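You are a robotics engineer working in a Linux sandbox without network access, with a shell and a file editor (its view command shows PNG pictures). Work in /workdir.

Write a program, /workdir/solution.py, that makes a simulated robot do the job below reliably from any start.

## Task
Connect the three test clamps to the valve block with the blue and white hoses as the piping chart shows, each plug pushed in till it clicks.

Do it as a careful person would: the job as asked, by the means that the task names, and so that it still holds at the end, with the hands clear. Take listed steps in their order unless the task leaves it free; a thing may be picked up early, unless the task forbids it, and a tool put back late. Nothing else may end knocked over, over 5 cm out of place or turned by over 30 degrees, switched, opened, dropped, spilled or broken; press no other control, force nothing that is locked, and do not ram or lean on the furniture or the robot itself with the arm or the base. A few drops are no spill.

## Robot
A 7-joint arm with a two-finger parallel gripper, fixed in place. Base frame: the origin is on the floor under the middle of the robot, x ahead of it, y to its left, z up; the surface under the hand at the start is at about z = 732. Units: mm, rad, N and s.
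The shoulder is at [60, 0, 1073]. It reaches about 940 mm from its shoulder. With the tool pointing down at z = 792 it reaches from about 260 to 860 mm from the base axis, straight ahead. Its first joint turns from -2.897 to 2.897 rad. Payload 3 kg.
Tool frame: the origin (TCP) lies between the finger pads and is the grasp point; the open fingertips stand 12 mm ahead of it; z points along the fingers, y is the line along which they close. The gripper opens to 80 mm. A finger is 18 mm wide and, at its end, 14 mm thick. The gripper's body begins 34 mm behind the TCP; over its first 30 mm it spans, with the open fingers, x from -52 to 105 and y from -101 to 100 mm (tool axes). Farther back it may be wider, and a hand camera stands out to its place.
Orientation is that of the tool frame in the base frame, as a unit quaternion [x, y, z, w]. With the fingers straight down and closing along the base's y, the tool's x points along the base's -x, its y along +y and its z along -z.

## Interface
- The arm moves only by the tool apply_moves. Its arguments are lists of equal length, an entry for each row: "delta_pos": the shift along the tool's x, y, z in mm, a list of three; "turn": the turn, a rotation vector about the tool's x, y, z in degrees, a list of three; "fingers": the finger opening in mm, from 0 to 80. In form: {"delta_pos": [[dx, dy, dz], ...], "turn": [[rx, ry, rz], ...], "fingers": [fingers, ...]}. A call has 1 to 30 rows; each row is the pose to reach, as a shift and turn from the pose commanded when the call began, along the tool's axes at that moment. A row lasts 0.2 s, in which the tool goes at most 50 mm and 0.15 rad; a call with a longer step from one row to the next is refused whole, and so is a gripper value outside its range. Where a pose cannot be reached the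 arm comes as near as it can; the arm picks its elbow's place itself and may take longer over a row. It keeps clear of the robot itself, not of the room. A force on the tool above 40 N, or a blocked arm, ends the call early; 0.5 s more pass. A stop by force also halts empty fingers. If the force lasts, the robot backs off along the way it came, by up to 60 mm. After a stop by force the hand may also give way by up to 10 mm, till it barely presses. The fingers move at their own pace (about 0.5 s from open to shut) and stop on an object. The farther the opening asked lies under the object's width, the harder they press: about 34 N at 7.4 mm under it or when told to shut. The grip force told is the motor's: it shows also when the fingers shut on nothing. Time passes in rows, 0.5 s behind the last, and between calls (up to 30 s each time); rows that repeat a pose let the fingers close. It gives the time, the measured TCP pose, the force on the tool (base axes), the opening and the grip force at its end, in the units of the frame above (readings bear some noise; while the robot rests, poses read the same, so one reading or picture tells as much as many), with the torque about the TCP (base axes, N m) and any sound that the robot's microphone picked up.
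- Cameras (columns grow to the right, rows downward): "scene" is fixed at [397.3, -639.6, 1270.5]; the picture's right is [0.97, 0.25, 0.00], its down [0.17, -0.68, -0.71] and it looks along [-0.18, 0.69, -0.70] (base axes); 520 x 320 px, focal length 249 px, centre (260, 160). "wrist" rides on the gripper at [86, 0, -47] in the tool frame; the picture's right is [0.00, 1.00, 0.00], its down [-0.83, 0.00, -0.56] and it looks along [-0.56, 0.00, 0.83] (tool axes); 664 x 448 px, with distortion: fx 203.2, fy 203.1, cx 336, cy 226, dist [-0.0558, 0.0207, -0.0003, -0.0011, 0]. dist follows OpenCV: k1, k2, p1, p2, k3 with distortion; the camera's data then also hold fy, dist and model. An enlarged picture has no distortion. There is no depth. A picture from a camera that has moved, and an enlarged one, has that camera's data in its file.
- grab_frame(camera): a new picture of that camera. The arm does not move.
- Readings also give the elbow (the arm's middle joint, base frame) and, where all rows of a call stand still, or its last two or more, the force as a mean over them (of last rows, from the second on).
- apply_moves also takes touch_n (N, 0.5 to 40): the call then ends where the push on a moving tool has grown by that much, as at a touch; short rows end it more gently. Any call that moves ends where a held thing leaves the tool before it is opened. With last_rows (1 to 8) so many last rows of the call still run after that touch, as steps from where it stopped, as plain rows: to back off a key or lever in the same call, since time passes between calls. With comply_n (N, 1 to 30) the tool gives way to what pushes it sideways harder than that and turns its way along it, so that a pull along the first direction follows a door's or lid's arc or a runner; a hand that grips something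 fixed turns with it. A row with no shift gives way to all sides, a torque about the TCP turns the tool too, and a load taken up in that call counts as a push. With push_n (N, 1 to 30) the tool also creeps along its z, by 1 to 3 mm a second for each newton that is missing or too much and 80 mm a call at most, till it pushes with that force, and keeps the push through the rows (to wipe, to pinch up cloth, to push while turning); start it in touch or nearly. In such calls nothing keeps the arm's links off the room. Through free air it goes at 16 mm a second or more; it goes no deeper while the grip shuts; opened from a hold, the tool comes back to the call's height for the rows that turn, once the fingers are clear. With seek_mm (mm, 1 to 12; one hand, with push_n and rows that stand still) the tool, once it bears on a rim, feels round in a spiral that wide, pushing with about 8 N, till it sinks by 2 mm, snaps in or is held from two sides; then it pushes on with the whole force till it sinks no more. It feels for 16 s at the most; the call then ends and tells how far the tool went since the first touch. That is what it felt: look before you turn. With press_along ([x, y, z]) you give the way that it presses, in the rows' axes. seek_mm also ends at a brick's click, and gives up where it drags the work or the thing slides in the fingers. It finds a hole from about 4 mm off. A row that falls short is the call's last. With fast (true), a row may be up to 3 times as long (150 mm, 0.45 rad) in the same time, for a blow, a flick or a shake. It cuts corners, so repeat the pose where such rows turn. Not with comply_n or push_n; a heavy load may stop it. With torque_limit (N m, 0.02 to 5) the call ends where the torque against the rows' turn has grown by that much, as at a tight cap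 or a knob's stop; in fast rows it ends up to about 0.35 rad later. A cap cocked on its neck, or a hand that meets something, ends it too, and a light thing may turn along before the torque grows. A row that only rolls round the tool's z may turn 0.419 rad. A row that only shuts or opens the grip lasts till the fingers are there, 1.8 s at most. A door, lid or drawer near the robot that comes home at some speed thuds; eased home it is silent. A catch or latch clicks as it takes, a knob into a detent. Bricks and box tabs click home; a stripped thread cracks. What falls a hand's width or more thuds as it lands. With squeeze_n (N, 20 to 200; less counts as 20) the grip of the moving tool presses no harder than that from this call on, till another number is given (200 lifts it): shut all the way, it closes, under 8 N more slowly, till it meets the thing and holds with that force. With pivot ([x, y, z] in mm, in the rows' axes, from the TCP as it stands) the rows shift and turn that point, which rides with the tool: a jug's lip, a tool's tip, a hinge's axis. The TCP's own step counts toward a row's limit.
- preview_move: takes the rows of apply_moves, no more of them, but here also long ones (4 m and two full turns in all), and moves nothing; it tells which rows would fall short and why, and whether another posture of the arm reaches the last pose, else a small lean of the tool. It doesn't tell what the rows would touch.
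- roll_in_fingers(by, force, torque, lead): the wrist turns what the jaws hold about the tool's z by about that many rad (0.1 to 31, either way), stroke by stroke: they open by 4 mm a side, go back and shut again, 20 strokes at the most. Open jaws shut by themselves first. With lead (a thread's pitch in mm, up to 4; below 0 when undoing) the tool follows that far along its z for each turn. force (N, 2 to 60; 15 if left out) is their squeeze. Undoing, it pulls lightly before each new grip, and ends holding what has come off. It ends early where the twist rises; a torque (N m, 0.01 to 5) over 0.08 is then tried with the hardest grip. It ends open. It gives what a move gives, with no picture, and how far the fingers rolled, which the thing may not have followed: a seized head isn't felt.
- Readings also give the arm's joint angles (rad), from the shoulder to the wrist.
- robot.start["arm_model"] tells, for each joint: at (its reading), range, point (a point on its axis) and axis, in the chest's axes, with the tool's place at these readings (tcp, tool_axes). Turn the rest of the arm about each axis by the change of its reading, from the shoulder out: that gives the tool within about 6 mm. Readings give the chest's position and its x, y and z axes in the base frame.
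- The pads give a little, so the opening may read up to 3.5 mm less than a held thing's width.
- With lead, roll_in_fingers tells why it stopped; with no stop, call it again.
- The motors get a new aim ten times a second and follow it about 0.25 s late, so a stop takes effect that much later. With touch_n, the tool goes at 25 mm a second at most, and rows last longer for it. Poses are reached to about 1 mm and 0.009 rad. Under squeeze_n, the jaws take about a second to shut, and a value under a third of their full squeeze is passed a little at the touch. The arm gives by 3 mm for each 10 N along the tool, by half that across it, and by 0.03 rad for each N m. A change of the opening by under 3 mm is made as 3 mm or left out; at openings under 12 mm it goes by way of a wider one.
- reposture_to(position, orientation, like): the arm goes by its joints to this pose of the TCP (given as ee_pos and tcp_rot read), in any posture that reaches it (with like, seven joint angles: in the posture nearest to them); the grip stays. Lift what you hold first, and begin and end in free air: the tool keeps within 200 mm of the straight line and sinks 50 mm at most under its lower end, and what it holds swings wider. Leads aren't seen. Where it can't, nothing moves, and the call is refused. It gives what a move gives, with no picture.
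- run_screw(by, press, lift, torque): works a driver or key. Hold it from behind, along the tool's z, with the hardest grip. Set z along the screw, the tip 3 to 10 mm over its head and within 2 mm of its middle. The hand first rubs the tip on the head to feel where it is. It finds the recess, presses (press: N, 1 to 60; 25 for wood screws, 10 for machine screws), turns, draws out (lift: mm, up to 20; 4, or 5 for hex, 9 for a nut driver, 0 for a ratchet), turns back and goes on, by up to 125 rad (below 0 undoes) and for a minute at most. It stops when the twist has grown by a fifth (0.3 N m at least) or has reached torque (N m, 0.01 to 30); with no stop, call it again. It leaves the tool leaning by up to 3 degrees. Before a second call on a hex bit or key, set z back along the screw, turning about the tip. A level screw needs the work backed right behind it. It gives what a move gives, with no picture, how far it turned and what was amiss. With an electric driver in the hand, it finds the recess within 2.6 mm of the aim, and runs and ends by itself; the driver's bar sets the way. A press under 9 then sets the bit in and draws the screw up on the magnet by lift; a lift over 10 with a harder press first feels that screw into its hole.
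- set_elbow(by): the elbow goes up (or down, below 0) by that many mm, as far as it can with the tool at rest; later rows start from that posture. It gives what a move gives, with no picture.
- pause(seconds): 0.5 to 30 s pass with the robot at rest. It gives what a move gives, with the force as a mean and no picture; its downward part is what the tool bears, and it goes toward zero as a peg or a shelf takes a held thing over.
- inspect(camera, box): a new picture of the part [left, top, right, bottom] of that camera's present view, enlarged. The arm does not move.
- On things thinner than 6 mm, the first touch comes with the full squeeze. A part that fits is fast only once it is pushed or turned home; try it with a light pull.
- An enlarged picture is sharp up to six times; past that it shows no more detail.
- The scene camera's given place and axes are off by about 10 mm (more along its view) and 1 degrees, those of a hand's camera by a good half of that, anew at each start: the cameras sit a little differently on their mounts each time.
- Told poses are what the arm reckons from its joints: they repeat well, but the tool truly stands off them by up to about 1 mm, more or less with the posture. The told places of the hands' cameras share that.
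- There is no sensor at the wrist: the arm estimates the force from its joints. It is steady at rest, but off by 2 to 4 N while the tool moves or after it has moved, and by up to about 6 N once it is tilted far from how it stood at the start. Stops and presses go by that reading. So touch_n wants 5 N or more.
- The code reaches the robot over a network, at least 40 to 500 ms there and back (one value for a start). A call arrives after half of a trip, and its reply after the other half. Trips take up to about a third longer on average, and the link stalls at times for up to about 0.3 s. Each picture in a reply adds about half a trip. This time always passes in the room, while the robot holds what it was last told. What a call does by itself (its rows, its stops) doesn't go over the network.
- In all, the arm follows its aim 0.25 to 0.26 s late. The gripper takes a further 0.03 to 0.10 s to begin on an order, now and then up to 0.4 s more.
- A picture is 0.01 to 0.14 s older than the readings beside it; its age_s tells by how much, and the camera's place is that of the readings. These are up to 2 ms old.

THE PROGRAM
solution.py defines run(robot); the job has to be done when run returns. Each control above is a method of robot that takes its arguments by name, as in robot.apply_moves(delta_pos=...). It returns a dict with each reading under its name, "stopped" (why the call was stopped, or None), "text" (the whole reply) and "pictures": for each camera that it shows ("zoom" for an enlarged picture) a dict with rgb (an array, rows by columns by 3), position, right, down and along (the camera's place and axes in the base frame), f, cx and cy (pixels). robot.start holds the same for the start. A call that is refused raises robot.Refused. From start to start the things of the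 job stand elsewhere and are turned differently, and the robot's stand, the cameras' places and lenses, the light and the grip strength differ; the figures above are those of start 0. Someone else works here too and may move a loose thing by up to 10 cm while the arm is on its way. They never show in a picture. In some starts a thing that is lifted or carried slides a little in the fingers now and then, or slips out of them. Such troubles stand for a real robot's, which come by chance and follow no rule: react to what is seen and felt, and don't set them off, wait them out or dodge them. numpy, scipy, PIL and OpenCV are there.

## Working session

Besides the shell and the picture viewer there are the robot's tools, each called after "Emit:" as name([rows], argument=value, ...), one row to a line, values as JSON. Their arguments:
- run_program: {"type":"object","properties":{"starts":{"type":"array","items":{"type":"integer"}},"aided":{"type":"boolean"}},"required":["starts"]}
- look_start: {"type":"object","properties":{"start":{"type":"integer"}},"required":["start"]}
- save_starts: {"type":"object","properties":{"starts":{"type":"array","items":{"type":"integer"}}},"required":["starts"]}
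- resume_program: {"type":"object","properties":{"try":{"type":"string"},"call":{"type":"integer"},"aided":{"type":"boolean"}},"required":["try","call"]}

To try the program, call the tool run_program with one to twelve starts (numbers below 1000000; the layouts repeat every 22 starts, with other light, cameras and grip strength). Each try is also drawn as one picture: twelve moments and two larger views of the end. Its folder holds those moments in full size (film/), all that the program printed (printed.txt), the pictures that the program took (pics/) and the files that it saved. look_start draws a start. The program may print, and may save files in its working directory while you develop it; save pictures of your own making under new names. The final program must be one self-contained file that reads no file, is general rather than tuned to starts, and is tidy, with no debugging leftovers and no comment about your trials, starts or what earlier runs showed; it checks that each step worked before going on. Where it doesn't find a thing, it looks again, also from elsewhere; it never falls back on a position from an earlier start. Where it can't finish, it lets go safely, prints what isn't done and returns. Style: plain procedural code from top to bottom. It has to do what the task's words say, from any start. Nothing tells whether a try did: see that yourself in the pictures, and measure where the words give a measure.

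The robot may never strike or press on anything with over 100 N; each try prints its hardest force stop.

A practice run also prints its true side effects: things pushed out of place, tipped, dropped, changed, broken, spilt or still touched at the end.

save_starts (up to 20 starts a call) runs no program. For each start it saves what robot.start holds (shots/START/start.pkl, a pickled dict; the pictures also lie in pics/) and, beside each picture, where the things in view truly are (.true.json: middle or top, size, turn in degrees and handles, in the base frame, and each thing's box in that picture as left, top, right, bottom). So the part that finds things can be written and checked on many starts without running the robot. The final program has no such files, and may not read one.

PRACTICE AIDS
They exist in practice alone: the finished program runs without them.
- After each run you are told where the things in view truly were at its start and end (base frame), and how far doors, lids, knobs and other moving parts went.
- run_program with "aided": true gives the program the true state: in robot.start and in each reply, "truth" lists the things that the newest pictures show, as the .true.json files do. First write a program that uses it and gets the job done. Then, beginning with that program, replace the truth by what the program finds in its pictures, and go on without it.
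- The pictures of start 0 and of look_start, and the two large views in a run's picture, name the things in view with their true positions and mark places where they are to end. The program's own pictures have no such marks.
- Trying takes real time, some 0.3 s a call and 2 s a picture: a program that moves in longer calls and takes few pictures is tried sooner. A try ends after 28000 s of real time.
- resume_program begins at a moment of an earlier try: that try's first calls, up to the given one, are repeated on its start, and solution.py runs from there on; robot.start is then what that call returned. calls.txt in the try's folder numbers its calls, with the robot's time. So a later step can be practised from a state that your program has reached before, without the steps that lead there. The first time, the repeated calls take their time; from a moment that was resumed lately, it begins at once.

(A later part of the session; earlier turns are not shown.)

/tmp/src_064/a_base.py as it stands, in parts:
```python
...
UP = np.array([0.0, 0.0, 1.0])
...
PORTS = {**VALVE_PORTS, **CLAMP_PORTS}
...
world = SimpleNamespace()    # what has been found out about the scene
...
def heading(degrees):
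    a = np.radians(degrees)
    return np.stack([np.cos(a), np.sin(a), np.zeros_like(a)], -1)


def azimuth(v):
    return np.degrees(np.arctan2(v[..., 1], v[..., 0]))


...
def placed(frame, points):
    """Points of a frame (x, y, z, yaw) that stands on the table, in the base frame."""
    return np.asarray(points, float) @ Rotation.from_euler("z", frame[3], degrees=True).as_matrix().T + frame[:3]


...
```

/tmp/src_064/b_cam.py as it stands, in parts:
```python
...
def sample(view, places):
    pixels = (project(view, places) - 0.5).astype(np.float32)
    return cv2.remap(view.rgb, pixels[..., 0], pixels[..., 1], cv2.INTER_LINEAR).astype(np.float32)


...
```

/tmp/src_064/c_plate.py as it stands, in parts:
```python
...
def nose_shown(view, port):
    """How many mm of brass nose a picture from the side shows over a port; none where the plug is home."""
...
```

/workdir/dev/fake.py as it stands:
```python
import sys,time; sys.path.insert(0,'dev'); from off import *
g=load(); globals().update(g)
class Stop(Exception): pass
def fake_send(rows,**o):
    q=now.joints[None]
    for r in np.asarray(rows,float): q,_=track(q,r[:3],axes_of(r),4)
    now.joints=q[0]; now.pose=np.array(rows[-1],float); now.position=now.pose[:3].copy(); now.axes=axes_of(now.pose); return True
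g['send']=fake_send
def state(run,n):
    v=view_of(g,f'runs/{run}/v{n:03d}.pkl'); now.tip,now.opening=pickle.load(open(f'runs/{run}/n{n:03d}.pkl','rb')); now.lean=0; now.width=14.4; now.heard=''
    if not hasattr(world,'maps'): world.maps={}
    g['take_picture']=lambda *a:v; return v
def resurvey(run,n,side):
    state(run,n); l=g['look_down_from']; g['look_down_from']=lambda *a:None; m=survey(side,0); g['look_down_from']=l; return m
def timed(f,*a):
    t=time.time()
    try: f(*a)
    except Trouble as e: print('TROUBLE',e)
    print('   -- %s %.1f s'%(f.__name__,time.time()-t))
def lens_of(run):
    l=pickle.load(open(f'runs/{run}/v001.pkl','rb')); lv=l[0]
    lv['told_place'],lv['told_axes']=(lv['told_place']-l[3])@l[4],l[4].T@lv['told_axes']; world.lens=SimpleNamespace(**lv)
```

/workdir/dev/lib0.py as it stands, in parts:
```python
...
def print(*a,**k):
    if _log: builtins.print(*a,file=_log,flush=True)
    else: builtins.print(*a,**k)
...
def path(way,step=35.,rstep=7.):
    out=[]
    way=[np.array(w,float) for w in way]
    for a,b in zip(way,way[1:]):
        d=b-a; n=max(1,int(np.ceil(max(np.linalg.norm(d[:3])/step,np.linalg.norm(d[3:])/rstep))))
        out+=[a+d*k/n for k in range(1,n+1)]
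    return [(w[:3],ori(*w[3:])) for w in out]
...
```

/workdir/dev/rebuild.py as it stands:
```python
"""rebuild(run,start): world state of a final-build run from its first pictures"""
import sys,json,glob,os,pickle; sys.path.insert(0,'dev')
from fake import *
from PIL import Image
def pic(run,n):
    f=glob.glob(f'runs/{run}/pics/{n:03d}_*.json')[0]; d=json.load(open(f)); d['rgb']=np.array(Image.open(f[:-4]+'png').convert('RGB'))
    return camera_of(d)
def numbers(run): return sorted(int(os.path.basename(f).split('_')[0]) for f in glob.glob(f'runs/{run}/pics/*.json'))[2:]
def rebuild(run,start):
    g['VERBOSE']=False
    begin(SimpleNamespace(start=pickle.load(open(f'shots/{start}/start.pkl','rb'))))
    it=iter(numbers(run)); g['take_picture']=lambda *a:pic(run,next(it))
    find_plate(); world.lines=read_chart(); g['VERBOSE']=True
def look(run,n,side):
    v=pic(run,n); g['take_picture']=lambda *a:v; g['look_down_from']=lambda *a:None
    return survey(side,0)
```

```bash
cd /workdir; cat > dev/t63.py <<'E'
import sys; sys.path.insert(0,'dev')
from rebuild import *
run,start=sys.argv[1],int(sys.argv[2]); port=sys.argv[3]; ns=[int(a) for a in sys.argv[4:]]
rebuild(run,start); g['VERBOSE']=False
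# table colours from the first survey
for n in numbers(run):
    v=pic(run,n)
    if v.told_place[2]>1180 and n>30:
        try:
            look(run,n,1); break
        except Exception as e: pass
print(world.table_redness, world.table_warmth, world.plate)
strips=[]
for n in ns:
    view=pic(run,n)
    for p in port.split(','):
        print(n,p,nose_shown(view,p))
        top=placed(world.plate,PORTS[p]); az=azimuth(view.told_place-top)
        zs=np.arange(46,-10,-0.1); us=np.arange(-12,12,0.1)
        pts=top+zs[:,None,None]*UP+us[None,:,None]*heading(az+90)+6*heading(az)
        im=sample(view,pts).reshape(len(zs),len(us),3).astype(np.uint8)[...,::-1].copy()
        for z in range(-10,46,5): cv2.line(im,(0,int((46-z)*10)),(15,int((46-z)*10)),(0,0,255),1); cv2.putText(im,str(z),(16,int((46-z)*10)+4),0,.4,(0,0,255),1)
        cv2.putText(im,f'{n} {p}',(60,14),0,.5,(0,255,255),1); strips.append(im)
cv2.imwrite('/tmp/strips.png',np.hstack(strips))
E
python3 dev/t63.py 064_start1767 1767 "Z IN,Z OUT,Y IN" 702 705 2>&1 | tail
```

```text
0.0736529095747654 0.28768207245178085 [286.52 427.94 720.77  45.38]
702 Z IN 0.0
702 Z OUT 0.0
702 Y IN 0.0
705 Z IN 0.0
705 Z OUT 0.0
705 Y IN 0.0
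```

View /tmp/strips.png

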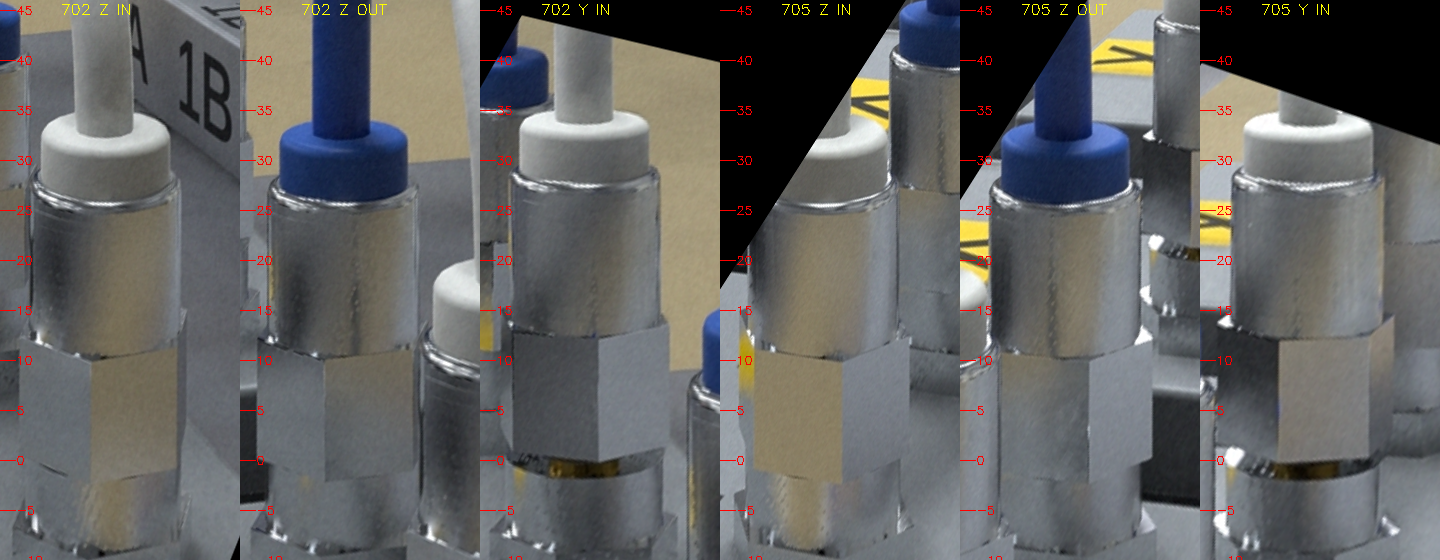

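```bash
cd /workdir; grep -h "noses" runs/*/log.txt | grep -E ": ([1-9]|0\.[1-9])" | head -30; grep -l "noses" runs/*/log.txt | wc -l; grep -h "^heard" runs/*/log.txt | sort | uniq -c | sort -rn | head
```

```text
noses {'X OUT': 0.0, 'X IN': 4.9, 'Y OUT': 7.12}
noses {'X OUT': 0.0, 'X IN': 0.0, 'Y OUT': 1.44}
noses {'X OUT': 0.0, 'X IN': 1.88, 'Y OUT': 0.47}
noses {'1A': 0.0, '1B': 0.4, '2A': 0.0}
noses {'1A': 0.0, '1B': 0.4, '2A': 0.0}
noses {'1A': 0.0, '1B': 1.2, '2A': 0.0}
noses {'1A': 0.0, '1B': 0.8, '2A': 0.0}
noses {'Y IN': 0.2, 'Z OUT': 0.0, 'Z IN': 0.0}
noses {'X OUT': 0.0, 'X IN': 0.0, 'Y OUT': 1.0}
noses {'X OUT': 0.0, 'X IN': 0.0, 'Y OUT': 0.8}
noses {'X OUT': 0.0, 'X IN': 0.0, 'Y OUT': 1.2}
noses {'X OUT': 0.0, 'X IN': 0.0, 'Y OUT': 0.8}
26
    944 heard snap
    102 heard pop
     45 heard thud
      4 heard pop, thud
      1 heard thud, thud
```

```bash
cd /workdir; for f in $(grep -lE "noses.*: ([1-9]|0\.[3-9])" runs/*/log.txt); do echo "=== $f"; grep -E "=====|heard|noses|^depth|TROUBLE|check" $f | cut -c1-150 | grep -v "^depth .*moved" | tail -45; done 2>&1 | head -330
```

```text
=== runs/054_start885/log.txt
noses {'1A': 0.0, '1B': 0.0, '2A': 0.0}
noses {'X OUT': 0.0, 'X IN': 4.9, 'Y OUT': 7.12}
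noses {'1A': 0.0, '1B': 0.0, '2A': 0.0}
noses {'X OUT': 0.0, 'X IN': 0.0, 'Y OUT': 1.44}
noses {'2B': 0.0, '3A': 0.0, '3B': 0.0}
noses {'Y IN': 0.0, 'Z OUT': 0.0, 'Z IN': 0.0}
noses {'2B': 0.0, '3A': 0.0, '3B': 0.0}
noses {'Y IN': 0.0, 'Z OUT': 0.0, 'Z IN': 0.0}
check []
heard pop
depth 4.2
depth 8.9 [-2. -1. 27.] rock 0 torque -0.3531182652548041
depth 8.9 [-0.  0. 22.] rock 0 torque -0.32485893936447985
depth 13.0 [ 4. -1. 10.] rock 4 torque -0.3616921979811269
depth 15.0 [ 2. -3. 15.] rock 4 torque -0.16132511699222807
depth 3.5
depth 8.8 [-3.  0. 29.] rock 0 torque -0.29388340255186063
depth 8.8 [ 1. -1. 24.] rock 0 torque -0.3129790845907579
depth 11.5 [ 4. -1. 15.] rock 4 torque -0.24237187265636373
heard snap
depth 16.0 [ 1. -2.  6.] at rock 0 snap
heard pop
depth 4.7
depth 10.3 [-5. -2. 12.] rock 0 torque -0.42323661000429785
heard snap
depth 13.9 [-3. -2. 15.] at rock 0 snap
noses {'1A': 0.0, '1B': 0.0, '2A': 0.0}
noses {'X OUT': 0.0, 'X IN': 1.88, 'Y OUT': 0.47}
noses {'1A': 0.0, '1B': 0.0, '2A': 0.0}
noses {'X OUT': 0.0, 'X IN': 0.0, 'Y OUT': 0.02}
noses {'2B': 0.0, '3A': 0.0, '3B': 0.0}
noses {'Y IN': 0.0, 'Z OUT': 0.0, 'Z IN': 0.0}
noses {'2B': 0.0, '3A': 0.0, '3B': 0.0}
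noses {'Y IN': 0.0, 'Z OUT': 0.0, 'Z IN': 0.0}
check []
=== runs/055_start1105/log.txt
===== X IN 2B white None
TROUBLE the plug slipped out
===== X IN 2B white None
depth 0.6
depth 8.8 [-2.  2. 21.] rock 0 torque 0.18936889582693525
depth 9.2 [-1.  2. 24.] rock 0 torque 0.225723857317196
depth 12.3 [ 1. -2. 17.] rock 4 torque 0.04918033185516015
heard snap
depth 17.1 [ 3.  5. 13.] at rock -2.6352110243460465 snap
===== X IN 2B white X IN
TROUBLE the hand was held up on its way
===== X IN 2B white X IN
depth 0.4
depth 10.3 [-2. -0. 17.] rock 0 torque 0.40811173721782273
heard snap
depth 14.6 [-1. -1. 13.] at rock 0 snap
===== Z OUT 3A blue None
depth 3.4
depth 10.2 [-9. -0. 20.] rock 0 torque 0.3793019484019433
heard snap
depth 14.5 [-2. -0. 12.] at rock 0 snap
===== Z OUT 3A blue 3A
depth 0.6
depth 10.7 [-2.  1. 20.] rock 0 torque 0.5859700231723002
heard snap
depth 14.3 [-0. -1. 12.] at rock 0 snap
===== Z IN 3B white None
depth 5.0
depth 10.3 [-2.  2. 16.] rock 0 torque 0.3331217072965102
heard snap
depth 14.9 [-2. -0. 14.] at rock 0 snap
===== Z IN 3B white 3B
depth 4.5
depth 10.7 [-2.  2. 19.] rock 0 torque 0.36072675412181715
heard snap
depth 15.9 [ 0. -1. 12.] at rock 0 snap
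noses {'1A': 0.0, '1B': 0.4, '2A': 0.0}
noses {'X OUT': 0.0, 'X IN': 0.0, 'Y OUT': 0.0}
noses {'1A': 0.0, '1B': 0.4, '2A': 0.0}
noses {'X OUT': 0.0, 'X IN': 0.0, 'Y OUT': 0.0}
noses {'2B': 0.0, '3A': 0.0, '3B': 0.0}
noses {'Y IN': 0.0, 'Z OUT': 0.0, 'Z IN': 0.0}
noses {'2B': 0.0, '3A': 0.0, '3B': 0.0}
noses {'Y IN': 0.0, 'Z OUT': 0.0, 'Z IN': 0.0}
check []
=== runs/056_start1105/log.txt
TROUBLE the plug in port 1B could not be gripped
noses {'1A': 0.0, '1B': 1.2, '2A': 0.0}
noses {'X OUT': 0.0, 'X IN': 0.0, 'Y OUT': 0.0}
noses {'1A': 0.0, '1B': 0.8, '2A': 0.0}
noses {'X OUT': 0.0, 'X IN': 0.0, 'Y OUT': 0.0}
noses {'2B': 0.0, '3A': 0.0, '3B': 0.0}
noses {'Y IN': 0.0, 'Z OUT': 0.0, 'Z IN': 0.0}
noses {'2B': 0.0, '3A': 0.0, '3B': 0.0}
noses {'Y IN': 0.0, 'Z OUT': 0.0, 'Z IN': 0.0}
check []
=== runs/058_start1333/log.txt
depth 2.5
depth 11.2 [-6.  3. 17.] rock 0 torque 0.33697501706399297
depth 12.1 [-3.  1. 20.] rock 0 torque 0.3729623640340042
heard snap
depth 16.1 [-1.  0. 14.] at rock 0 snap
===== Z IN 3B white Z IN
depth 5.0
depth 10.3 [-0.  0. 14.] rock 0 torque 0.19093960357760803
heard snap
depth 15.1 [ 1. -0. 13.] at rock 0 snap
noses {'1A': 0.0, '1B': 0.0, '2A': 0.0}
noses {'X OUT': 0.0, 'X IN': 0.0, 'Y OUT': 1.0}
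noses {'1A': 0.0, '1B': 0.0, '2A': 0.0}
noses {'X OUT': 0.0, 'X IN': 0.0, 'Y OUT': 0.8}
noses {'2B': 0.0, '3A': 0.0, '3B': 0.0}
noses {'Y IN': 0.0, 'Z OUT': 0.0, 'Z IN': 0.0}
noses {'2B': 0.0, '3A': 0.0, '3B': 0.0}
noses {'Y IN': 0.0, 'Z OUT': 0.0, 'Z IN': 0.0}
check []
TROUBLE the plug in port Y OUT could not be gripped
noses {'1A': 0.0, '1B': 0.0, '2A': 0.0}
noses {'X OUT': 0.0, 'X IN': 0.0, 'Y OUT': 1.2}
noses {'1A': 0.0, '1B': 0.0, '2A': 0.0}
noses {'X OUT': 0.0, 'X IN': 0.0, 'Y OUT': 0.8}
noses {'2B': 0.0, '3A': 0.0, '3B': 0.0}
noses {'Y IN': 0.0, 'Z OUT': 0.0, 'Z IN': 0.0}
noses {'2B': 0.0, '3A': 0.0, '3B': 0.0}
noses {'Y IN': 0.0, 'Z OUT': 0.0, 'Z IN': 0.0}
check []
heard pop
depth 3.4
depth 7.7 [-0. -2. 26.] rock 0 torque 0.4162600974989885
depth 7.7 [ 0.  0. 24.] rock 0 torque 0.444167264533309
depth 10.9 [-0. -2. 14.] rock 4 torque 0.4631215865184844
heard snap
depth 14.8 [ 1. -1. 13.] at rock -4 snap
noses {'1A': 0.0, '1B': 0.0, '2A': 0.0}
noses {'X OUT': 0.0, 'X IN': 0.0, 'Y OUT': 0.0}
noses {'1A': 0.0, '1B': 0.0, '2A': 0.0}
noses {'X OUT': 0.0, 'X IN': 0.0, 'Y OUT': 0.0}
noses {'2B': 0.0, '3A': 0.0, '3B': 0.0}
noses {'Y IN': 0.0, 'Z OUT': 0.0, 'Z IN': 0.0}
noses {'2B': 0.0, '3A': 0.0, '3B': 0.0}
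noses {'Y IN': 0.0, 'Z OUT': 0.0, 'Z IN': 0.0}
check []
```

```bash
cd /workdir; sed -n 279,437p src/g_job.py
```

```text
    for plug in plugs:
        line = np.r_[back_from_tip(plug, np.array([27.0, 32.0, 37.0])), plug.line]
        for k in [1, *range(6, len(line) - 4 if anchor is None else 7, 3)]:
            if failures_at(line[k]) > 1:
                continue
            place, along = over(line[k], 16.0 if k == 1 else 13.0), azimuth(line[k - 1] - line[k + 1])
            pinches = [pinch_pose(place, yaw) for yaw in along + skews + 180 * backwards]
            costs += list(6 * clutter(maps, pinches, WIDE, plug) + (k > 1) + k / 20 + np.abs(skews) / 30
                          + 3 * failures_at(line[k]) + 2 * backwards * (anchor is not None))
            poses, hose_yaws = poses + pinches, hose_yaws + [along] * len(pinches)
    return bool(poses) and set_aside(poses, np.array(costs), hose_yaws, maps.side, anchor, high)


def lift_off_plate(colour):
    """Looks for a loose hose that has fallen onto the test plate, and sets it down on the table."""
    spots, yaws, scores = hose_on_plate(list(views_from_above((-140, 0))), colour)
    log("on plate", len(spots), scores[:3], seen_from(world.plate, spots[:3]))  #DBG
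    if len(spots) == 0:
        return
    turns = np.array([0, -20, 20, -40, 40, 180, 160, 200, 140, 220])
    pinches = np.array([np.r_[spot + 14 * UP, yaw + turn, 0, 0] for spot, yaw in zip(spots, yaws) for turn in turns])
    costs = np.add.outer([3 * failures_at(spot) for spot in spots] - 2 * scores / scores.max(),
                         np.abs(wrap(2 * turns)) / 60).ravel()
    for out in ((0, 0), (0, 70), (0, -70), (90, 0)):    # the middle and the ends of the hand, and its camera
        costs += 2 * ramp(gaps_to_hoses(pinches[:, :3] + np.r_[out, 0] @ axes_of(pinches).swapaxes(1, 2)), 50, 15)
    set_aside(pinches, costs, np.repeat(yaws, len(turns)), side_of(spots.mean(0)), None, True)


def grip_in_port(port, depth):
    """Grips the plug that stands in a port with its tip at about a depth."""
    expect_plug(0.0)
    now.opening = OPEN
    stubs = [placed(world.plate, PORTS[other] + height * UP)
             for other in world.plugged - {port} for height in (40, 50, 60, 70)]
    stubs, ways, costs = KDTree(stubs + [np.zeros(3)]), [], []
    for yaw, cost in roomy_yaws(port):
        pose = plugging_pose(port, yaw, depth)
        swept = pose[:3] + (hand_points(OPEN) - corners((0,), (0,), np.arange(0, 70, 10))[:, None]) @ axes_of(pose).T
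        found = [way + [pose] for way in ways_to(shifted(pose, -75 * axes_of(pose)[:, 2]))]
        ways, costs = ways + found, costs + [cost + 15 * ramp(stubs.query(swept)[0].min(), 20, 5)] * len(found)
    way, now.tip = best_way(ways, OPEN, np.array(costs)), None
    if not way:
        raise Trouble("there is no way to the plug in port " + port)
    log("unplug", port, way[-1][3] - world.plate[3])  #DBG
    world.shunned.append(approach_mark(port, way[-1][3]))
    reached = go(*way[:-1], rest=1) and settle() and any(go(way[-1], step=10.0, touch_n=14) for _ in range(3))
    if not (reached and set_fingers(0.0) and 12 < now.width < 18.5):
        raise Trouble("the plug in port " + port + " could not be gripped")
    take_picture()  #DBG
    now.heard = ""


def draw_out(port, depth):
    """Draws the plug that stands at about a depth out of its port."""
    grip_in_port(port, depth)
    lifted = go(shifted(now.pose, 30 * UP), step=3.0) and now.width > 12
    now.popped = not ("pop" in now.heard or lifted and depth < NOSE)
    if now.popped:
        raise Trouble("the plug did not come out of port " + port)
    expect_plug(0.0)
    world.plugged.discard(port)


def unplug(port):
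    """Takes a plug out of its port again, so that its hose can be laid out anew."""
    draw_out(port, NOSE)
    if not go(np.r_[in_reach(over(now.pose, 400.0)), now.pose[3:]], step=10.0, touch_n=15):
        raise Trouble("the hose from port " + port + " could not be lifted out")
    if not plug_sits_well(True):
        raise Trouble("the plug does not sit well in the fingers")


def paired(plug):
    return plug.mate is not None and plug.mate.mate is plug


def free_end(maps, colour, anchor):
    """The free plug of the hose that hangs from the anchor port, in a list, or nothing where that is in doubt."""
    def doubt(plug):
        lay_there = any(np.linalg.norm(plug.tip - old.tip) < 25 and abs(wrap(plug.yaw - old.yaw)) < 35
                        for old in world.loose)
        return 2 * lay_there + 1.5 * paired(plug) + min(np.linalg.norm((plug.tip - world.laid[anchor])[:2]) / 100, 1.2)

    port = placed(world.plate, PORTS[anchor])
    plugs = [plug for plug in maps.plugs
             if plug.colour == colour and np.linalg.norm(plug.tip - port) < HOSE_LENGTH + COLLAR]
    if anchor not in world.laid:    # the plug has come out of its port and fallen where it may
        hanging = [line for line in lines_left() if line[2] == colour and not world.plugged.isdisjoint(line[:2])]
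        plugs = [plug for plug in plugs if not paired(plug)]
        return plugs if len(plugs) == len(hanging) == 1 and on_plate(plugs[0].line).any() else []
    plugs.sort(key=doubt)
    doubts = [doubt(plug) for plug in plugs] + [9, 9]
    log("doubts", np.array(doubts[:-2]))  #DBG
    return plugs[:1] if doubts[0] < min(2, doubts[1] - 0.6) else []


def take_free_end(colour, anchor):
    """Takes the free plug of the hose that hangs from the anchor port; tells whether it could be taken."""
    for attempt in range(4):
        maps = survey(world.side, attempt)
        plugs = free_end(maps, colour, anchor)
        if plugs:
            world.loose, world.laid = [plug for plug in maps.plugs if plug is not plugs[0]], {anchor: plugs[0].tip}
            grip = choose_grip(maps, plugs)
            if grip:
                take_plug(*grip)
                return True
        if not (plugs and attempt < 3 and move_aside(maps, plugs, anchor, False)) and attempt > 0:
            break
    world.loose = [plug for plug in maps.plugs if not plugs or plug is not plugs[0]]
    return False


def take_loose_hose(colour):
    """Takes up a hose by a plug, looked for on the line's own side first and if possible from under no other hose."""
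    for attempt in range(4):
        for side in (world.side, -world.side):
            maps = survey(side, attempt)
            plugs = [plug for plug in maps.plugs if plug.colour == colour and (plug.covered > 140 or attempt > 1)]
            grip = choose_grip(maps, plugs)
            if grip:
                world.loose = [plug for plug in world.maps[world.side].plugs
                               if plug is not grip[0] and plug is not grip[0].mate]
                return take_plug(*grip)
            if plugs and move_aside(maps, plugs, None, attempt > 0):
                break
        else:
            if attempt == 2:
                lift_off_plate(colour)
    world.missed.append(colour)
    raise Trouble("no " + colour + " hose was found that can be taken")


def carry_back(anchor):
    """Brings the held plug low over a clear spot of the table, pointing away from its hose if the arm can do that."""
    spot = clear_spot(now.position, anchor)
    for turn, pitch in ((0, TILT), (45, TILT), (-45, TILT), (0, 20), (70, 20), (-70, 20), (180, 20)):
        pose = np.r_[spot[:3] + (TILT - pitch) * UP, spot[3] + turn, pitch, 0]
        if anchor is None:
            down = laying_out(pose, spot[3])
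            way, care = best_way([way + down[1:] + [pose] for way in ways_to(down[0], 360.0)], now.width), {}
        else:
            ways, windings = tethered_ways(anchor, shifted(pose, 40 * UP))
            way, care = best_way([way + [pose] for way in ways], now.width, windings), {"touch_n": 19}
        if way:
            return go(*way[:-1], step=25.0, **care)
    return False


def let_go(anchor):
    """Sets down a plug that is still in the fingers, and lifts the open hand clear."""
    note(now.robot.pause(seconds=0.5))
    if now.tip is not None and now.width > 3:
        if now.pose[4] < 30 or now.pose[2] > world.plate[2] + 90:
            rise(200.0)
            carry_back(anchor)
        if now.pose[4] > 15 and room_at(over(now.position, 20.0)) > 20:
            go(np.r_[over(now.pose, PLUG_RADIUS + GRIP_ABOVE + 2), now.pose[3:]], step=7.0, touch_n=8)
        world.laid = {anchor: from_tool(now.tip)}
```

```bash
cd /workdir; ls shots | tr '\n' ' '; echo; for b in 055 058 059; do ls runs/${b}_* -d | tr '\n' ' '; ls $(ls -d runs/${b}_* | head -1) | head -6 | tr '\n' ' '; echo; done; cat dev/fake.py; nproc
```

```text
0 1 10 11 12 13 14 15 1546 1550 1556 1557 1561 16 17 1760 1762 1763 1764 1765 1767 1769 1770 1772 1773 1774 1781 18 19 2 20 21 3 4 5 6 7 8 885 891 9 
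runs/055_start1101 runs/055_start1103 runs/055_start1105 runs/055_start1106 runs/055_start1108 runs/055_start1110 runs/055_start1111 runs/055_start1113 runs/055_start1116 runs/055_start1118 runs/055_start1120 runs/055_start1133 calls.txt film film.png log.txt n001.pkl n002.pkl 
runs/058_start1320 runs/058_start1322 runs/058_start1323 runs/058_start1324 runs/058_start1325 runs/058_start1326 runs/058_start1327 runs/058_start1329 runs/058_start1332 runs/058_start1333 runs/058_start1334 runs/058_start1341 calls.txt film film.png log.txt n001.pkl n002.pkl 
runs/059_start1541 runs/059_start1546 runs/059_start1548 runs/059_start1550 runs/059_start1551 runs/059_start1555 runs/059_start1556 runs/059_start1557 runs/059_start1558 runs/059_start1559 runs/059_start1560 runs/059_start1561 calls.txt film film.png pics printed.txt solution.py 
import sys,time; sys.path.insert(0,'dev'); from off import *
g=load(); globals().update(g)
class Stop(Exception): pass
def fake_send(rows,**o):
    q=now.joints[None]
    for r in np.asarray(rows,float): q,_=track(q,r[:3],axes_of(r),4)
    now.joints=q[0]; now.pose=np.array(rows[-1],float); now.position=now.pose[:3].copy(); now.axes=axes_of(now.pose); return True
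g['send']=fake_send
def state(run,n):
    v=view_of(g,f'runs/{run}/v{n:03d}.pkl'); now.tip,now.opening=pickle.load(open(f'runs/{run}/n{n:03d}.pkl','rb')); now.lean=0; now.width=14.4; now.heard=''
    if not hasattr(world,'maps'): world.maps={}
    g['take_picture']=lambda *a:v; return v
def resurvey(run,n,side):
    state(run,n); l=g['look_down_from']; g['look_down_from']=lambda *a:None; m=survey(side,0); g['look_down_from']=l; return m
def timed(f,*a):
    t=time.time()
    try: f(*a)
    except Trouble as e: print('TROUBLE',e)
    print('   -- %s %.1f s'%(f.__name__,time.time()-t))
def lens_of(run):
    l=pickle.load(open(f'runs/{run}/v001.pkl','rb')); lv=l[0]
    lv['told_place'],lv['told_axes']=(lv['told_place']-l[3])@l[4],l[4].T@lv['told_axes']; world.lens=SimpleNamespace(**lv)
2
```

```bash
cd /workdir; cat src/e_arm.py src/f_plan.py
```

```text
# ---------------------------------------------------------------- the arm and what it must keep clear of

def learn_arm(start):
    model, chest = start["arm_model"], np.array(start["chest position"])
    axes = unit(model["axis"])
    world.arm = SimpleNamespace(
        at=np.array(model["at"]), low=np.array(model["range"])[:, 0], high=np.array(model["range"])[:, 1],
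        points=np.array(model["point"]) + chest, axes=axes, cross=np.array([np.cross(np.eye(3), a) for a in axes]),
        tcp=np.array(model["tcp"]) + chest, tool=Rotation.from_matrix(np.array(model["tool_axes"]).T).as_matrix())


def forward(joints):
    """For many postures: the tool's place and axes, and each joint's place and axis."""
    arm = world.arm
    turn, shift = np.tile(np.eye(3), (len(joints), 1, 1)), np.zeros((len(joints), 3))
    points, axes = [], []
    for j in range(7):
        points.append(turn @ arm.points[j] + shift)
        axes.append(turn @ arm.axes[j])
        angle = (joints[:, j] - arm.at[j])[:, None, None]
        turn = turn @ (np.eye(3) + np.sin(angle) * arm.cross[j] + (1 - np.cos(angle)) * (arm.cross[j] @ arm.cross[j]))
        shift = points[-1] - turn @ arm.points[j]
    return turn @ arm.tcp + shift, turn @ arm.tool, np.stack(points, 1), np.stack(axes, 1)


def track(joints, position, axes, rounds):
    """Follows tool poses by the least joint motion, as the robot does. Also gives the miss, in radians or 300 mm."""
    for _ in range(rounds):
        tcp, tool, points, joint_axes = forward(joints)
        miss = np.c_[(position - tcp) / 300, Rotation.from_matrix(axes @ tool.swapaxes(1, 2)).as_rotvec()]
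        slope = np.concatenate([np.cross(joint_axes, tcp[:, None] - points) / 300, joint_axes], 2)
        change = (slope @ np.linalg.solve(slope.swapaxes(1, 2) @ slope + 1e-3 * np.eye(6), miss[..., None]))[..., 0]
        change *= np.minimum(1, 0.4 / np.abs(change).max(1, keepdims=True).clip(1e-9))
        joints = np.clip(joints + change, world.arm.low, world.arm.high)
    return joints, np.linalg.norm(miss, axis=1)


def stretch(poses):
    """How far the wrist is from the shoulder."""
    return np.linalg.norm(poses[..., :3] - 207 * axes_of(poses)[..., 2] - world.arm.points[1], axis=-1)


def hand_points(opening):
    """Points on the outside of the hand, in the tool's axes."""
    across = np.linspace(-101, 101, 15)
    return np.vstack([
        corners((-20, 0, 20), across, (-35,)), corners((-30, 30), across, (-60, -100)),
        corners((-52, -38), (-16, 0, 16), (-47, -65, -82)),
        [(x, y, z) for x, z in ((97, -51), (111, -71), (78, -66), (55, -80)) for y in (-13, 0, 13)],
        corners((-9, 9), np.outer((-1, 1), opening / 2 + np.array([0, 14])).ravel(), (12, -6)),
        corners((-10, 10), (-opening / 2 - 24, opening / 2 + 24), (-28,))])


def plate_boxes():
    boxes = [((-165, -187, 0), (112, 187, 10)), ((39, -154, 0), (100, 154, 40)), ((87, -140, 0), (101, 140, 53))]
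    boxes += [((-156, y - 44, 0), (-45, y + 44, 51)) for y in (-CLAMP_PITCH, 0, CLAMP_PITCH)]
    boxes += [(port * (1, 1, 0) - (9, 9, 0), port + (9, 9, 33 * (name in world.plugged)))
              for name, port in PORTS.items()]
    return np.array(boxes, float)


def room_at(points):
    """How far points are from the test plate and from the chart."""
    boxes, local = plate_boxes().astype(np.float32), seen_from(world.plate, points).astype(np.float32)
    room = np.full(local.shape[:-1], np.inf, np.float32)
    for low, high in boxes:
        beyond = np.maximum(low - local, local - high)
        room = np.minimum(room, np.linalg.norm(np.maximum(beyond, 0), axis=-1) + np.minimum(beyond.max(-1), 0))
    x, y, z = np.moveaxis(seen_from(world.chart, points), -1, 0)
    over_face, top = z * np.cos(CHART_SLOPE) - x * np.sin(CHART_SLOPE), on_chart(CHART_SIZE[0], 0.0)
    return np.minimum(room, np.max([over_face, np.abs(y) - CHART_SIZE[1] / 2, z - top[2], x - top[0] - 60], 0) - 5)


def hand_room(poses, opening):
    """For many poses: how far the hand and the wrist's lower end stay from the test plate and the chart."""
    poses = np.asarray(poses, float)
    axes = axes_of(poses).swapaxes(1, 2)
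    hand = poses[:, None, :3] + hand_points(opening) @ axes
    wrist = poses[:, None, :3] + corners((0,), (0,), (-135, -165, -195, -225)) @ axes
    return np.minimum(room_at(hand).min(1), room_at(wrist).min(1) - 50)


def arm_room(joints):
    points = forward(joints)[2]
    links = points[:, None, 4] + np.linspace(0, 1, 6)[:, None] * (points[:, 3] - points[:, 4])[:, None]
    return np.minimum(room_at(links), links[..., 2] - world.plate[2]).min(1) - 105


def rehearse(ways, joints):
    """Plays ways through on the arm model: the postures along each, and its worst miss."""
    rows = [steps_along(way, 45.0, 9.0) for way in ways]
    length = max(len(r) for r in rows)
    rows = np.array([np.r_[r, np.repeat(r[-1:], length - len(r), 0)] for r in rows])
    axes, postures, worst = axes_of(rows), [np.broadcast_to(joints, (len(ways), 7))], 0
    for k in range(length):
        posture, miss = track(postures[-1], rows[:, k, :3], axes[:, k], 3)
        postures.append(posture)
        worst = np.maximum(worst, miss)
    return rows, np.stack(postures, 1), worst


# ---------------------------------------------------------------- choosing ways

def swings(start, *places, end):
    """Ways from a pose by some places to another: turning round either side, with yaw and pitch early or late."""
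    path = np.array([start[:3], *places, end[:3]])
    marks = np.cumsum(np.r_[0, np.linalg.norm(np.diff(path, axis=0), axis=1) + 1])
    shares = np.union1d(marks / marks[-1], np.linspace(0, 1, 7))
    track_of_tcp = [np.interp(shares, marks / marks[-1], column) for column in path.T]
    short = wrap(end[3] - start[3])
    return [list(np.column_stack(track_of_tcp + [start[3] + np.interp(shares, turning, (0, swing)),
                                                 np.interp(shares, tilting, (start[4], end[4])),
                                                 start[5] * (1 - shares)]))
            for swing in (short, short - np.copysign(360, short)) if abs(swing) < 330
            for turning in ((0, 1), (0, 1 / 2), (1 / 3, 1))
            for tilting in ((0, 1), (0, 1 / 3), (1 / 3, 2 / 3), (2 / 3, 1))]


def best_way(ways, opening, extra=0.0):
    """The way that the arm follows most easily and clear of everything, or None."""
    if not ways:
        return None
    rows, postures, miss = rehearse([[now.pose, *way] for way in ways], now.joints)
    margin = np.minimum(postures - world.arm.low, world.arm.high - postures).min(2)
    steps = np.abs(np.diff(postures, axis=1)).max(2)
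    costs = extra + steps.sum(1) + 20 * ramp(steps.max(1), 0.4, 1.0)
    costs += 8 * ramp(margin[:, -1], 0.3, 0) + 4 * ramp(margin.min(1), 0.2, 0)
    costs += 10 * ramp(np.abs(postures[..., 2]).max(1), 0.8, 1.6)
    for k in np.argsort(costs):
        if miss[k] > 0.025 or postures[k, :, 3].min() < min(0.55, now.joints[3] - 0.05):
            continue
        room = hand_room(rows[k], opening)
        if room[2:].min() > min(2.0, room[0] - 1) and room[-1] > 2 and arm_room(postures[k]).min() > 0:
            log("way", k, "of", len(ways), "cost %.1f" % costs[k], "step %.2f" % steps[k].max(), "margin %.2f" % margin[k].min(), "ends", postures[k, -1])  #DBG
            return ways[k]
    log("no way", "miss", miss.min(), [(round(hand_room(rows[k], opening).min()), round(arm_room(postures[k]).min()), postures[k, :, 3].min().round(2)) for k in np.flatnonzero(miss < 0.025)[:5]])  #DBG
    return None


def over(place, height):
    return np.r_[place[:2], world.plate[2] + height]


def in_reach(place):
    """A place to pass through, drawn in towards the robot where the arm would be stretched."""
    limit = np.interp(place[2] - world.plate[2], (150, 280, 450, 600), (800, 740, 670, 560))
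    return np.r_[place[:2] * min(1.0, limit / np.linalg.norm(place[:2])), place[2]]


def ways_to(pose, height=270.0):
    """Ways that rise, swing over at a height above the table and sink to a pose."""
    start, end = (np.r_[p[:2], max(p[2], world.plate[2] + min(height, 110.0)), p[3:]] for p in (now.pose, pose))
    tops = [p[:3] if p[2] > world.plate[2] + height - 5 else in_reach(over(p, height)) for p in (start, end)]
    return [way + [pose] for way in swings(start, *tops, end=end)]


def way_up(height):
    """A way to a height that the arm can follow, outwards and tipped back as far as its wrist needs that; or None."""
    outward, choices = heading(azimuth(now.pose)), corners((0, 40, 80, 120), (0, 15, 30, 45), (0,))
    ways = [[np.r_[in_reach(over(now.pose[:3] + out * outward, height + tip)), now.pose[3], now.pose[4] - tip, 0]]
            for out, tip, _ in choices]
    return best_way(ways, now.opening, choices @ (0.05, 0.5, 0))


def reposture(pose):
    """Goes to a pose by the joints, into a posture with the elbow up."""
    upright = np.r_[np.radians(azimuth(pose)), 0.3, 0, 1.5, 0, 1.5, np.radians(wrap(azimuth(pose) + 180 - pose[3]))]
    note(now.robot.reposture_to(position=pose[:3].tolist(),
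                                orientation=Rotation.from_matrix(axes_of(pose)).as_quat().tolist(),
                                like=track(upright[None], pose[:3], axes_of(pose), 12)[0][0].tolist()))
    count_from_here()
    log("elbow", now.reply["clock"], now.joints, now.position - pose[:3], now.reply["stopped"])  #DBG


def look_down_from(x, y, height):
    """Brings the camera over a spot of the plate's frame, or as near to that as the arm reaches, with the elbow up."""
    spot = placed(world.plate, (x, y, height))
    back = max(0.0, np.linalg.norm(spot[:2]) - 600)
    pose = viewing_pose(spot - back * heading(azimuth(spot)), world.plate[3] + 180, 22 - back / 8)
    way = best_way(ways_to(pose), now.opening)
    arrived = way and go(*way, rest=1)
    if not (way and now.reply["stopped"]):
        if not arrived and now.pose[2] < world.plate[2] + 380 and (lift := way_up(400.0)):
            rise(380.0, *lift)    # going by its joints, the hand may dip into the hoses
        if not arrived or abs(now.joints[2]) > 0.45:
            reposture(pose)
    if now.reply["stopped"]:
        raise Trouble("the hand was held up on its way")


def shrug(height):
    """A way that tips the hand till the camera hangs down, lifts it so a hose slides off, and rights it; or None."""
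    ways, costs = [], []
    for pitch, lift, ahead in corners((-90, -80, -70), (0, 20, 40), (0, 50)):
        tipped = np.r_[now.pose[:3] + lift * UP - ahead * heading(now.pose[3]), now.pose[3], pitch, 0]
        top = over(tipped, max(height, tipped[2] - world.plate[2]) + 60)
        ways.append([tipped, np.r_[top, tipped[3:]], np.r_[top, now.pose[3], -30, 0]])
        costs.append(pitch / 2 + lift / 8 + ahead / 12)
    return best_way(ways, now.opening, np.array(costs))


def rise(height, *way):
    """Lifts the hand out from among the hoses. Where one catches on it, slackens it and slips out from under it."""
    way, tried = [now.pose, *way], []
    for _ in range(9):
        if way[-1][2] < world.plate[2] + height:
            way.append(np.r_[over(way[-1], height), way[-1][3:]])
        if go(*way, step=10.0, turn=4.0, touch_n=11):
            return
        if not now.reply["stopped"]:    # the arm could not follow
            log("SHORT")  #DBG
            if way := way_up(height):
                continue
            return
        taut = np.r_[note(now.robot.pause(seconds=0.5))["force"], now.reply["ft_torque"]]
        go(shifted(now.pose, 15 * unit(taut[:3])), rest=2)
        pull, twist = np.split(taut - np.r_[now.force, now.reply["ft_torque"]], 2)
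        lever = 1000 * np.cross(pull, twist) / (pull @ pull)
        lever = (lever - pull * lever[2] / min(pull[2], -1.0)) * (1, 1, 0)
        back, side = heading(now.pose[3]), heading(now.pose[3] + 90)
        log("HOOKED", taut, pull, twist, lever @ back, lever @ side)  #DBG
        if np.linalg.norm(pull) < 2.5:
            way = [now.pose]
        elif pull[2] > -0.4 * np.linalg.norm(pull):
            way = [shifted(now.pose, 25 * unit(pull) + 15 * UP)]
        elif abs(lever @ side) > max(70, lever @ back):
            way = [shifted(now.pose, -70 * unit(lever) + 10 * UP)]
        elif "ahead" not in tried and (lever @ back > 50 or now.pose[4] > -5):
            way, tried = [shifted(now.pose, -70 * back + 15 * UP)], ["ahead"]
        elif tried == ["ahead"] and (way := shrug(height)):
            log("SHRUG", way[0][4])  #DBG
            tried.append("shrug")
        else:
            way = [np.r_[now.pose[:3] + 15 * back, now.pose[3], 5, 0],
                   np.r_[now.pose[:3] + 45 * back + 20 * UP, now.pose[3], 15, 0]]
            tried = []
    raise Trouble("the hand is caught in a hose")


def grip_pose(plug, skew=0.0):
    return np.r_[back_from_tip(plug, GRIP_BACK + abs(skew) / 20) + GRIP_ABOVE * UP, plug.yaw + skew, TILT, 0.0]


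def before(pose, height):
    """The pose from which the camera sees the plug that a grip pose would take."""
    return shifted(pose, height * UP - 20 * heading(pose[3]))


def plugging_pose(port, yaw, depth, rock=0.0):
    """The pose in which the held plug stands upright, or rocked by some degrees, with its tip at a depth in a port."""
    pose = np.array([0, 0, 0, yaw, TILT - 90.0 - now.lean + rock, 0])
    pose[:3] = placed(world.plate, PORTS[port]) - depth * UP - axes_of(pose) @ now.tip
    return pose


def failures_at(place):
    return sum(np.linalg.norm((place - spot)[:2]) < 15 for spot in world.shunned)


def approach_mark(port, yaw):
    """The place under which failures at a port with the hand at about a yaw are counted."""
    return placed(world.plate, PORTS[port]) + 40 * heading(yaw)


def gaps_to_hoses(places):
    """How far places are, seen from above, from where the finished hoses run."""
    hoses = [np.linspace(PORTS[a], PORTS[b], 12) for a, b, _ in world.lines if {a, b} <= world.plugged]
    return KDTree(np.vstack(hoses + [np.full((1, 3), 1e3)])[:, :2]).query(seen_from(world.plate, places)[:, :2])[0]


def roomy_yaws(port):
    """Yaws at which the hand has room at a port, with its camera clear of finished hoses; each with a cost."""
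    sides = np.arange(160.0, 346.0, 5.0)
    poses = np.array([plugging_pose(port, world.plate[3] + side, NOSE + 1) for side in sides])
    room = hand_room(poses, OPEN)
    gaps = gaps_to_hoses(poses[:, :3] + 110 * heading(poses[:, 3]))
    costs = 8 * ramp(room, 8, 2) + 15 * ramp(gaps, 50, 15) + 2 * ramp(gaps, 80, 50) + np.abs(sides - 255) / 30
    costs += 2 * ramp(hand_room(poses - (0, 0, 0, 0, 6, 0), OPEN), 3, -2)
    costs += [3 * failures_at(approach_mark(port, yaw)) for yaw in poses[:, 3]]
    chosen = []
    for k in np.argsort(costs):
        if room[k] > 2 and all(abs(sides[k] - sides[other]) > 12 for other in chosen):
            chosen.append(k)
    log("yaws", np.array([(sides[k], room[k], costs[k]) for k in chosen]).round(1).tolist())  #DBG
    return [(world.plate[3] + sides[k], costs[k]) for k in chosen]


def tethered_ways(anchor, end):
    """Ways for a held plug whose hose hangs from a port, with a cost for how far each winds the hose round the hand."""
    port = placed(world.plate, PORTS[anchor])
    outs = [(pose[:3] - port) * (1, 1, 0) for pose in (now.pose, end)]
    first, last = (port + min(170, np.linalg.norm(out)) * unit(out) for out in outs)
    ways, costs = [], []
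    for places in ([first, last], *([first, port + 75 * heading(world.plate[3] + side), last] for side in (0, 180))):
        for way in swings(now.pose, *(over(place, 250.0) for place in places), end=end):
            rows = steps_along([now.pose, *way], 20.0, 20.0)
            winding = np.unwrap(wrap(azimuth(port - rows[:, :3]) - rows[:, 3] - 180), period=360)
            ways.append(way)
            costs.append(20 * ramp(np.abs(winding).max(), 95, 260) + 4 * ramp(abs(winding[-1]), 100, 160))
    return ways, np.array(costs)
```

```bash
cd /workdir; cat dev/off.py; cat src/b_cam.py | sed -n 1,140p; sed -n 60,115p src/c_plate.py
```

```text
import glob,pickle,sys
def load(parts=None,verbose=True):
    g={'OFFLINE':1,'VERBOSE':verbose,'__name__':'sol'}
    fs=sorted(glob.glob('/workdir/src/*.py')); fs.insert(1,'/workdir/dev/dbg.py')
    for f in fs: exec(compile(open(f).read(),f,'exec'),g)
    return g
def view_of(g,f):
    v,w,pose,pos,axes,q=pickle.load(open(f,'rb'))
    for k,x in w.items(): setattr(g['world'],k,x)
    n=g['now']; n.pose,n.position,n.axes,n.joints=pose,pos,axes,q
    return g['SimpleNamespace'](**v)


# ---------------------------------------------------------------- pictures

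def camera_of(picture):
    return SimpleNamespace(
        rgb=picture["rgb"], told_place=np.array(picture["position"], float),
        told_axes=np.column_stack([picture["right"], picture["down"], picture["along"]]),
        focal=np.array([picture["f"], picture.get("fy", picture["f"])]),
        centre=np.array([picture["cx"], picture["cy"]]), dist=picture.get("dist"))


def true_pose(view, mount=None):
    """Place and axes of the hand camera, allowing for how it sits on its mount."""
    mount = world.mount if mount is None else mount
    return view.told_place + view.told_axes @ mount[:3], view.told_axes @ Rotation.from_rotvec(mount[3:]).as_matrix()


def project(view, points, mount=None):
    place, axes = true_pose(view, mount)
    local = (np.asarray(points, float) - place) @ axes
    xy = local[..., :2] / np.maximum(local[..., 2:], 1.0)
    if view.dist is not None:
        r2 = np.minimum((xy ** 2).sum(-1, keepdims=True), 4.0)
        xy = xy * (1 + view.dist[0] * r2 + view.dist[1] * r2 ** 2)
    return view.centre + view.focal * xy


def top_view(view, origin, yaw, size, scale):
    """The picture laid flat on a level plane: rows run along the yaw, columns to its left. Also each pixel's place."""
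    along, across = ((np.arange(int(s * scale)) - (int(s * scale) - 1) / 2) / scale for s in size)
    places = origin + along[:, None, None] * heading(yaw) + across[None, :, None] * heading(yaw + 90.0)
    return sample(view, places), places


def sample(view, places):
    pixels = (project(view, places) - 0.5).astype(np.float32)
    return cv2.remap(view.rgb, pixels[..., 0], pixels[..., 1], cv2.INTER_LINEAR).astype(np.float32)


def hand_camera(position, axes):
    return SimpleNamespace(**{**vars(world.lens), "told_place": position + axes @ world.lens.told_place,
                              "told_axes": axes @ world.lens.told_axes})


def hand_picture(reply, name):
    hear(reply)
    return keep(camera_of(reply["pictures"][name]))  #DBG
    return camera_of(reply["pictures"][name])


def take_picture(points=None):
    """A picture of the hand camera: the whole view, or enlarged to take in the given points."""
    if points is None:
        return hand_picture(now.robot.grab_frame(camera="wrist"), "wrist")
    pixels = project(hand_camera(now.position, now.axes), points)
    limit = np.array(world.lens.rgb.shape[1::-1])
    low, high = np.clip(pixels.min(0), 0, limit - 20), np.clip(pixels.max(0), 20, limit)
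    box = [int(v) for v in (*low, *np.maximum(high, low + 20))]
    return hand_picture(now.robot.inspect(camera="wrist", box=box), "zoom")


def viewing_pose(place, yaw, pitch):
    """The pose that puts the hand camera at a place; at a pitch of 34 it looks straight down."""
    pose = np.array([0, 0, 0, yaw, pitch, 0.0])
    pose[:3] = place - axes_of(pose) @ world.lens.told_place
    return pose


def corners(x, y, z):
    return np.array([[a, b, c] for a in x for b in y for c in z], float)


def blobs(mask, places, scale):
    """Centre, area and places of each patch of a mask."""
    labels = ndimage.label(mask)[0]
    found = []
    for k, box in enumerate(ndimage.find_objects(labels), 1):
        points = places[box][labels[box] == k]
        found.append((points.mean(0), len(points) / scale ** 2, points))
    return found
        wide = cv2.dilate(score, np.ones((7, 7)))
        shifts = np.mgrid[-reach:reach + 1, -reach:reach + 1].reshape(2, -1).T
        best = 0.0, None
        for slant in np.linspace(-0.04, 0.04, 9):
            for stretch in np.linspace(0.96, 1.04, 9):
                offsets = shifts[:, None] + layout[:, 1:2] * [slant, stretch]
                cells = np.round(offsets * scale + (np.array(score.shape) - 1) / 2).astype(int)
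                totals = wide[cells[..., 0], cells[..., 1]].sum(1)
                if totals.max() > best[0]:
                    best = totals.max(), cells[totals.argmax()]
        if best[0] < 1.0:
            continue
        for name, (i, j) in zip(row, best[1]):
            near = np.s_[i - 6:i + 7, j - 6:j + 7]
            peak = np.unravel_index(score[near].argmax(), score[near].shape)
            hole = hole_middle(view, places[near][peak]) if score[near][peak] > 0.15 else None
            if hole is not None:
                found[name] = project(view, hole)
    return found


def adjust(sightings):
    """Fits the plate's frame and the camera's seat on its mount to all ports seen so far."""
    def misfit(x):
        pixels = [(project(view, placed(x[:4], [PORTS[name] for name in found]), x[4:]) - list(found.values())).ravel()
                  for view, found in sightings]
        return np.concatenate(pixels + [x[4:7] / 20, x[7:] / 0.04])

    fit = least_squares(misfit, np.r_[world.plate, world.mount], loss="soft_l1", f_scale=0.7,
                        x_scale=[1] * 7 + [0.004] * 3)
    world.plate, world.mount = fit.x[:4], fit.x[4:]
    log("adjust", [len(f) for v, f in sightings], world.plate, world.mount[:3], np.degrees(world.mount[3:]), "rms", np.sqrt(np.mean(fit.fun ** 2)))  #DBG
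    return np.median(np.abs(fit.fun))


def shows_hole(view, port):
    """Whether a picture shows the dark hole of a port, so that there is no plug in it."""
    flat, places = top_view(view, placed(world.plate, PORTS[port]), 0.0, (17, 17), 3.0)
    score, places = hole_scores(flat.mean(-1), 3.0)[19:32, 19:32], places[19:32, 19:32]
    return score.max() > 0.55 and hole_middle(view, places.reshape(-1, 3)[score.argmax()]) is not None


def nose_shown(view, port):
    """How many mm of brass nose a picture from the side shows over a port; none where the plug is home."""
    top = placed(world.plate, PORTS[port])
    around = NOSE_RADIUS * heading(azimuth(view.told_place - top) + np.linspace(-40, 40, 10))
    halves = sample(view, top + np.arange(-1, 12, 0.2)[:, None, None] * UP + around).reshape(-1, 2, 5, 3).mean(2)
    red, green, blue = np.moveaxis(np.log(ndimage.uniform_filter1d(halves, 3, axis=0) + 8), -1, 0)
    # Chrome mirrors the table and the yellow labels, but brass is redder than both.
    brass = (red - blue > world.table_warmth + 0.25) & (red - green > world.table_redness + 0.075)
    return 0.2 * np.count_nonzero(brass.all(1))
```

Emit:
save_starts(starts=[1541,1548,1551,1555,1558,1559,1560])

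```text
shots/1541: start.pkl, pics/000_scene.true.json, pics/000_wrist.true.json
shots/1548: start.pkl, pics/000_scene.true.json, pics/000_wrist.true.json
shots/1551: start.pkl, pics/000_scene.true.json, pics/000_wrist.true.json
shots/1555: start.pkl, pics/000_scene.true.json, pics/000_wrist.true.json
shots/1558: start.pkl, pics/000_scene.true.json, pics/000_wrist.true.json
shots/1559: start.pkl, pics/000_scene.true.json, pics/000_wrist.true.json
shots/1560: start.pkl, pics/000_scene.true.json, pics/000_wrist.true.json
```

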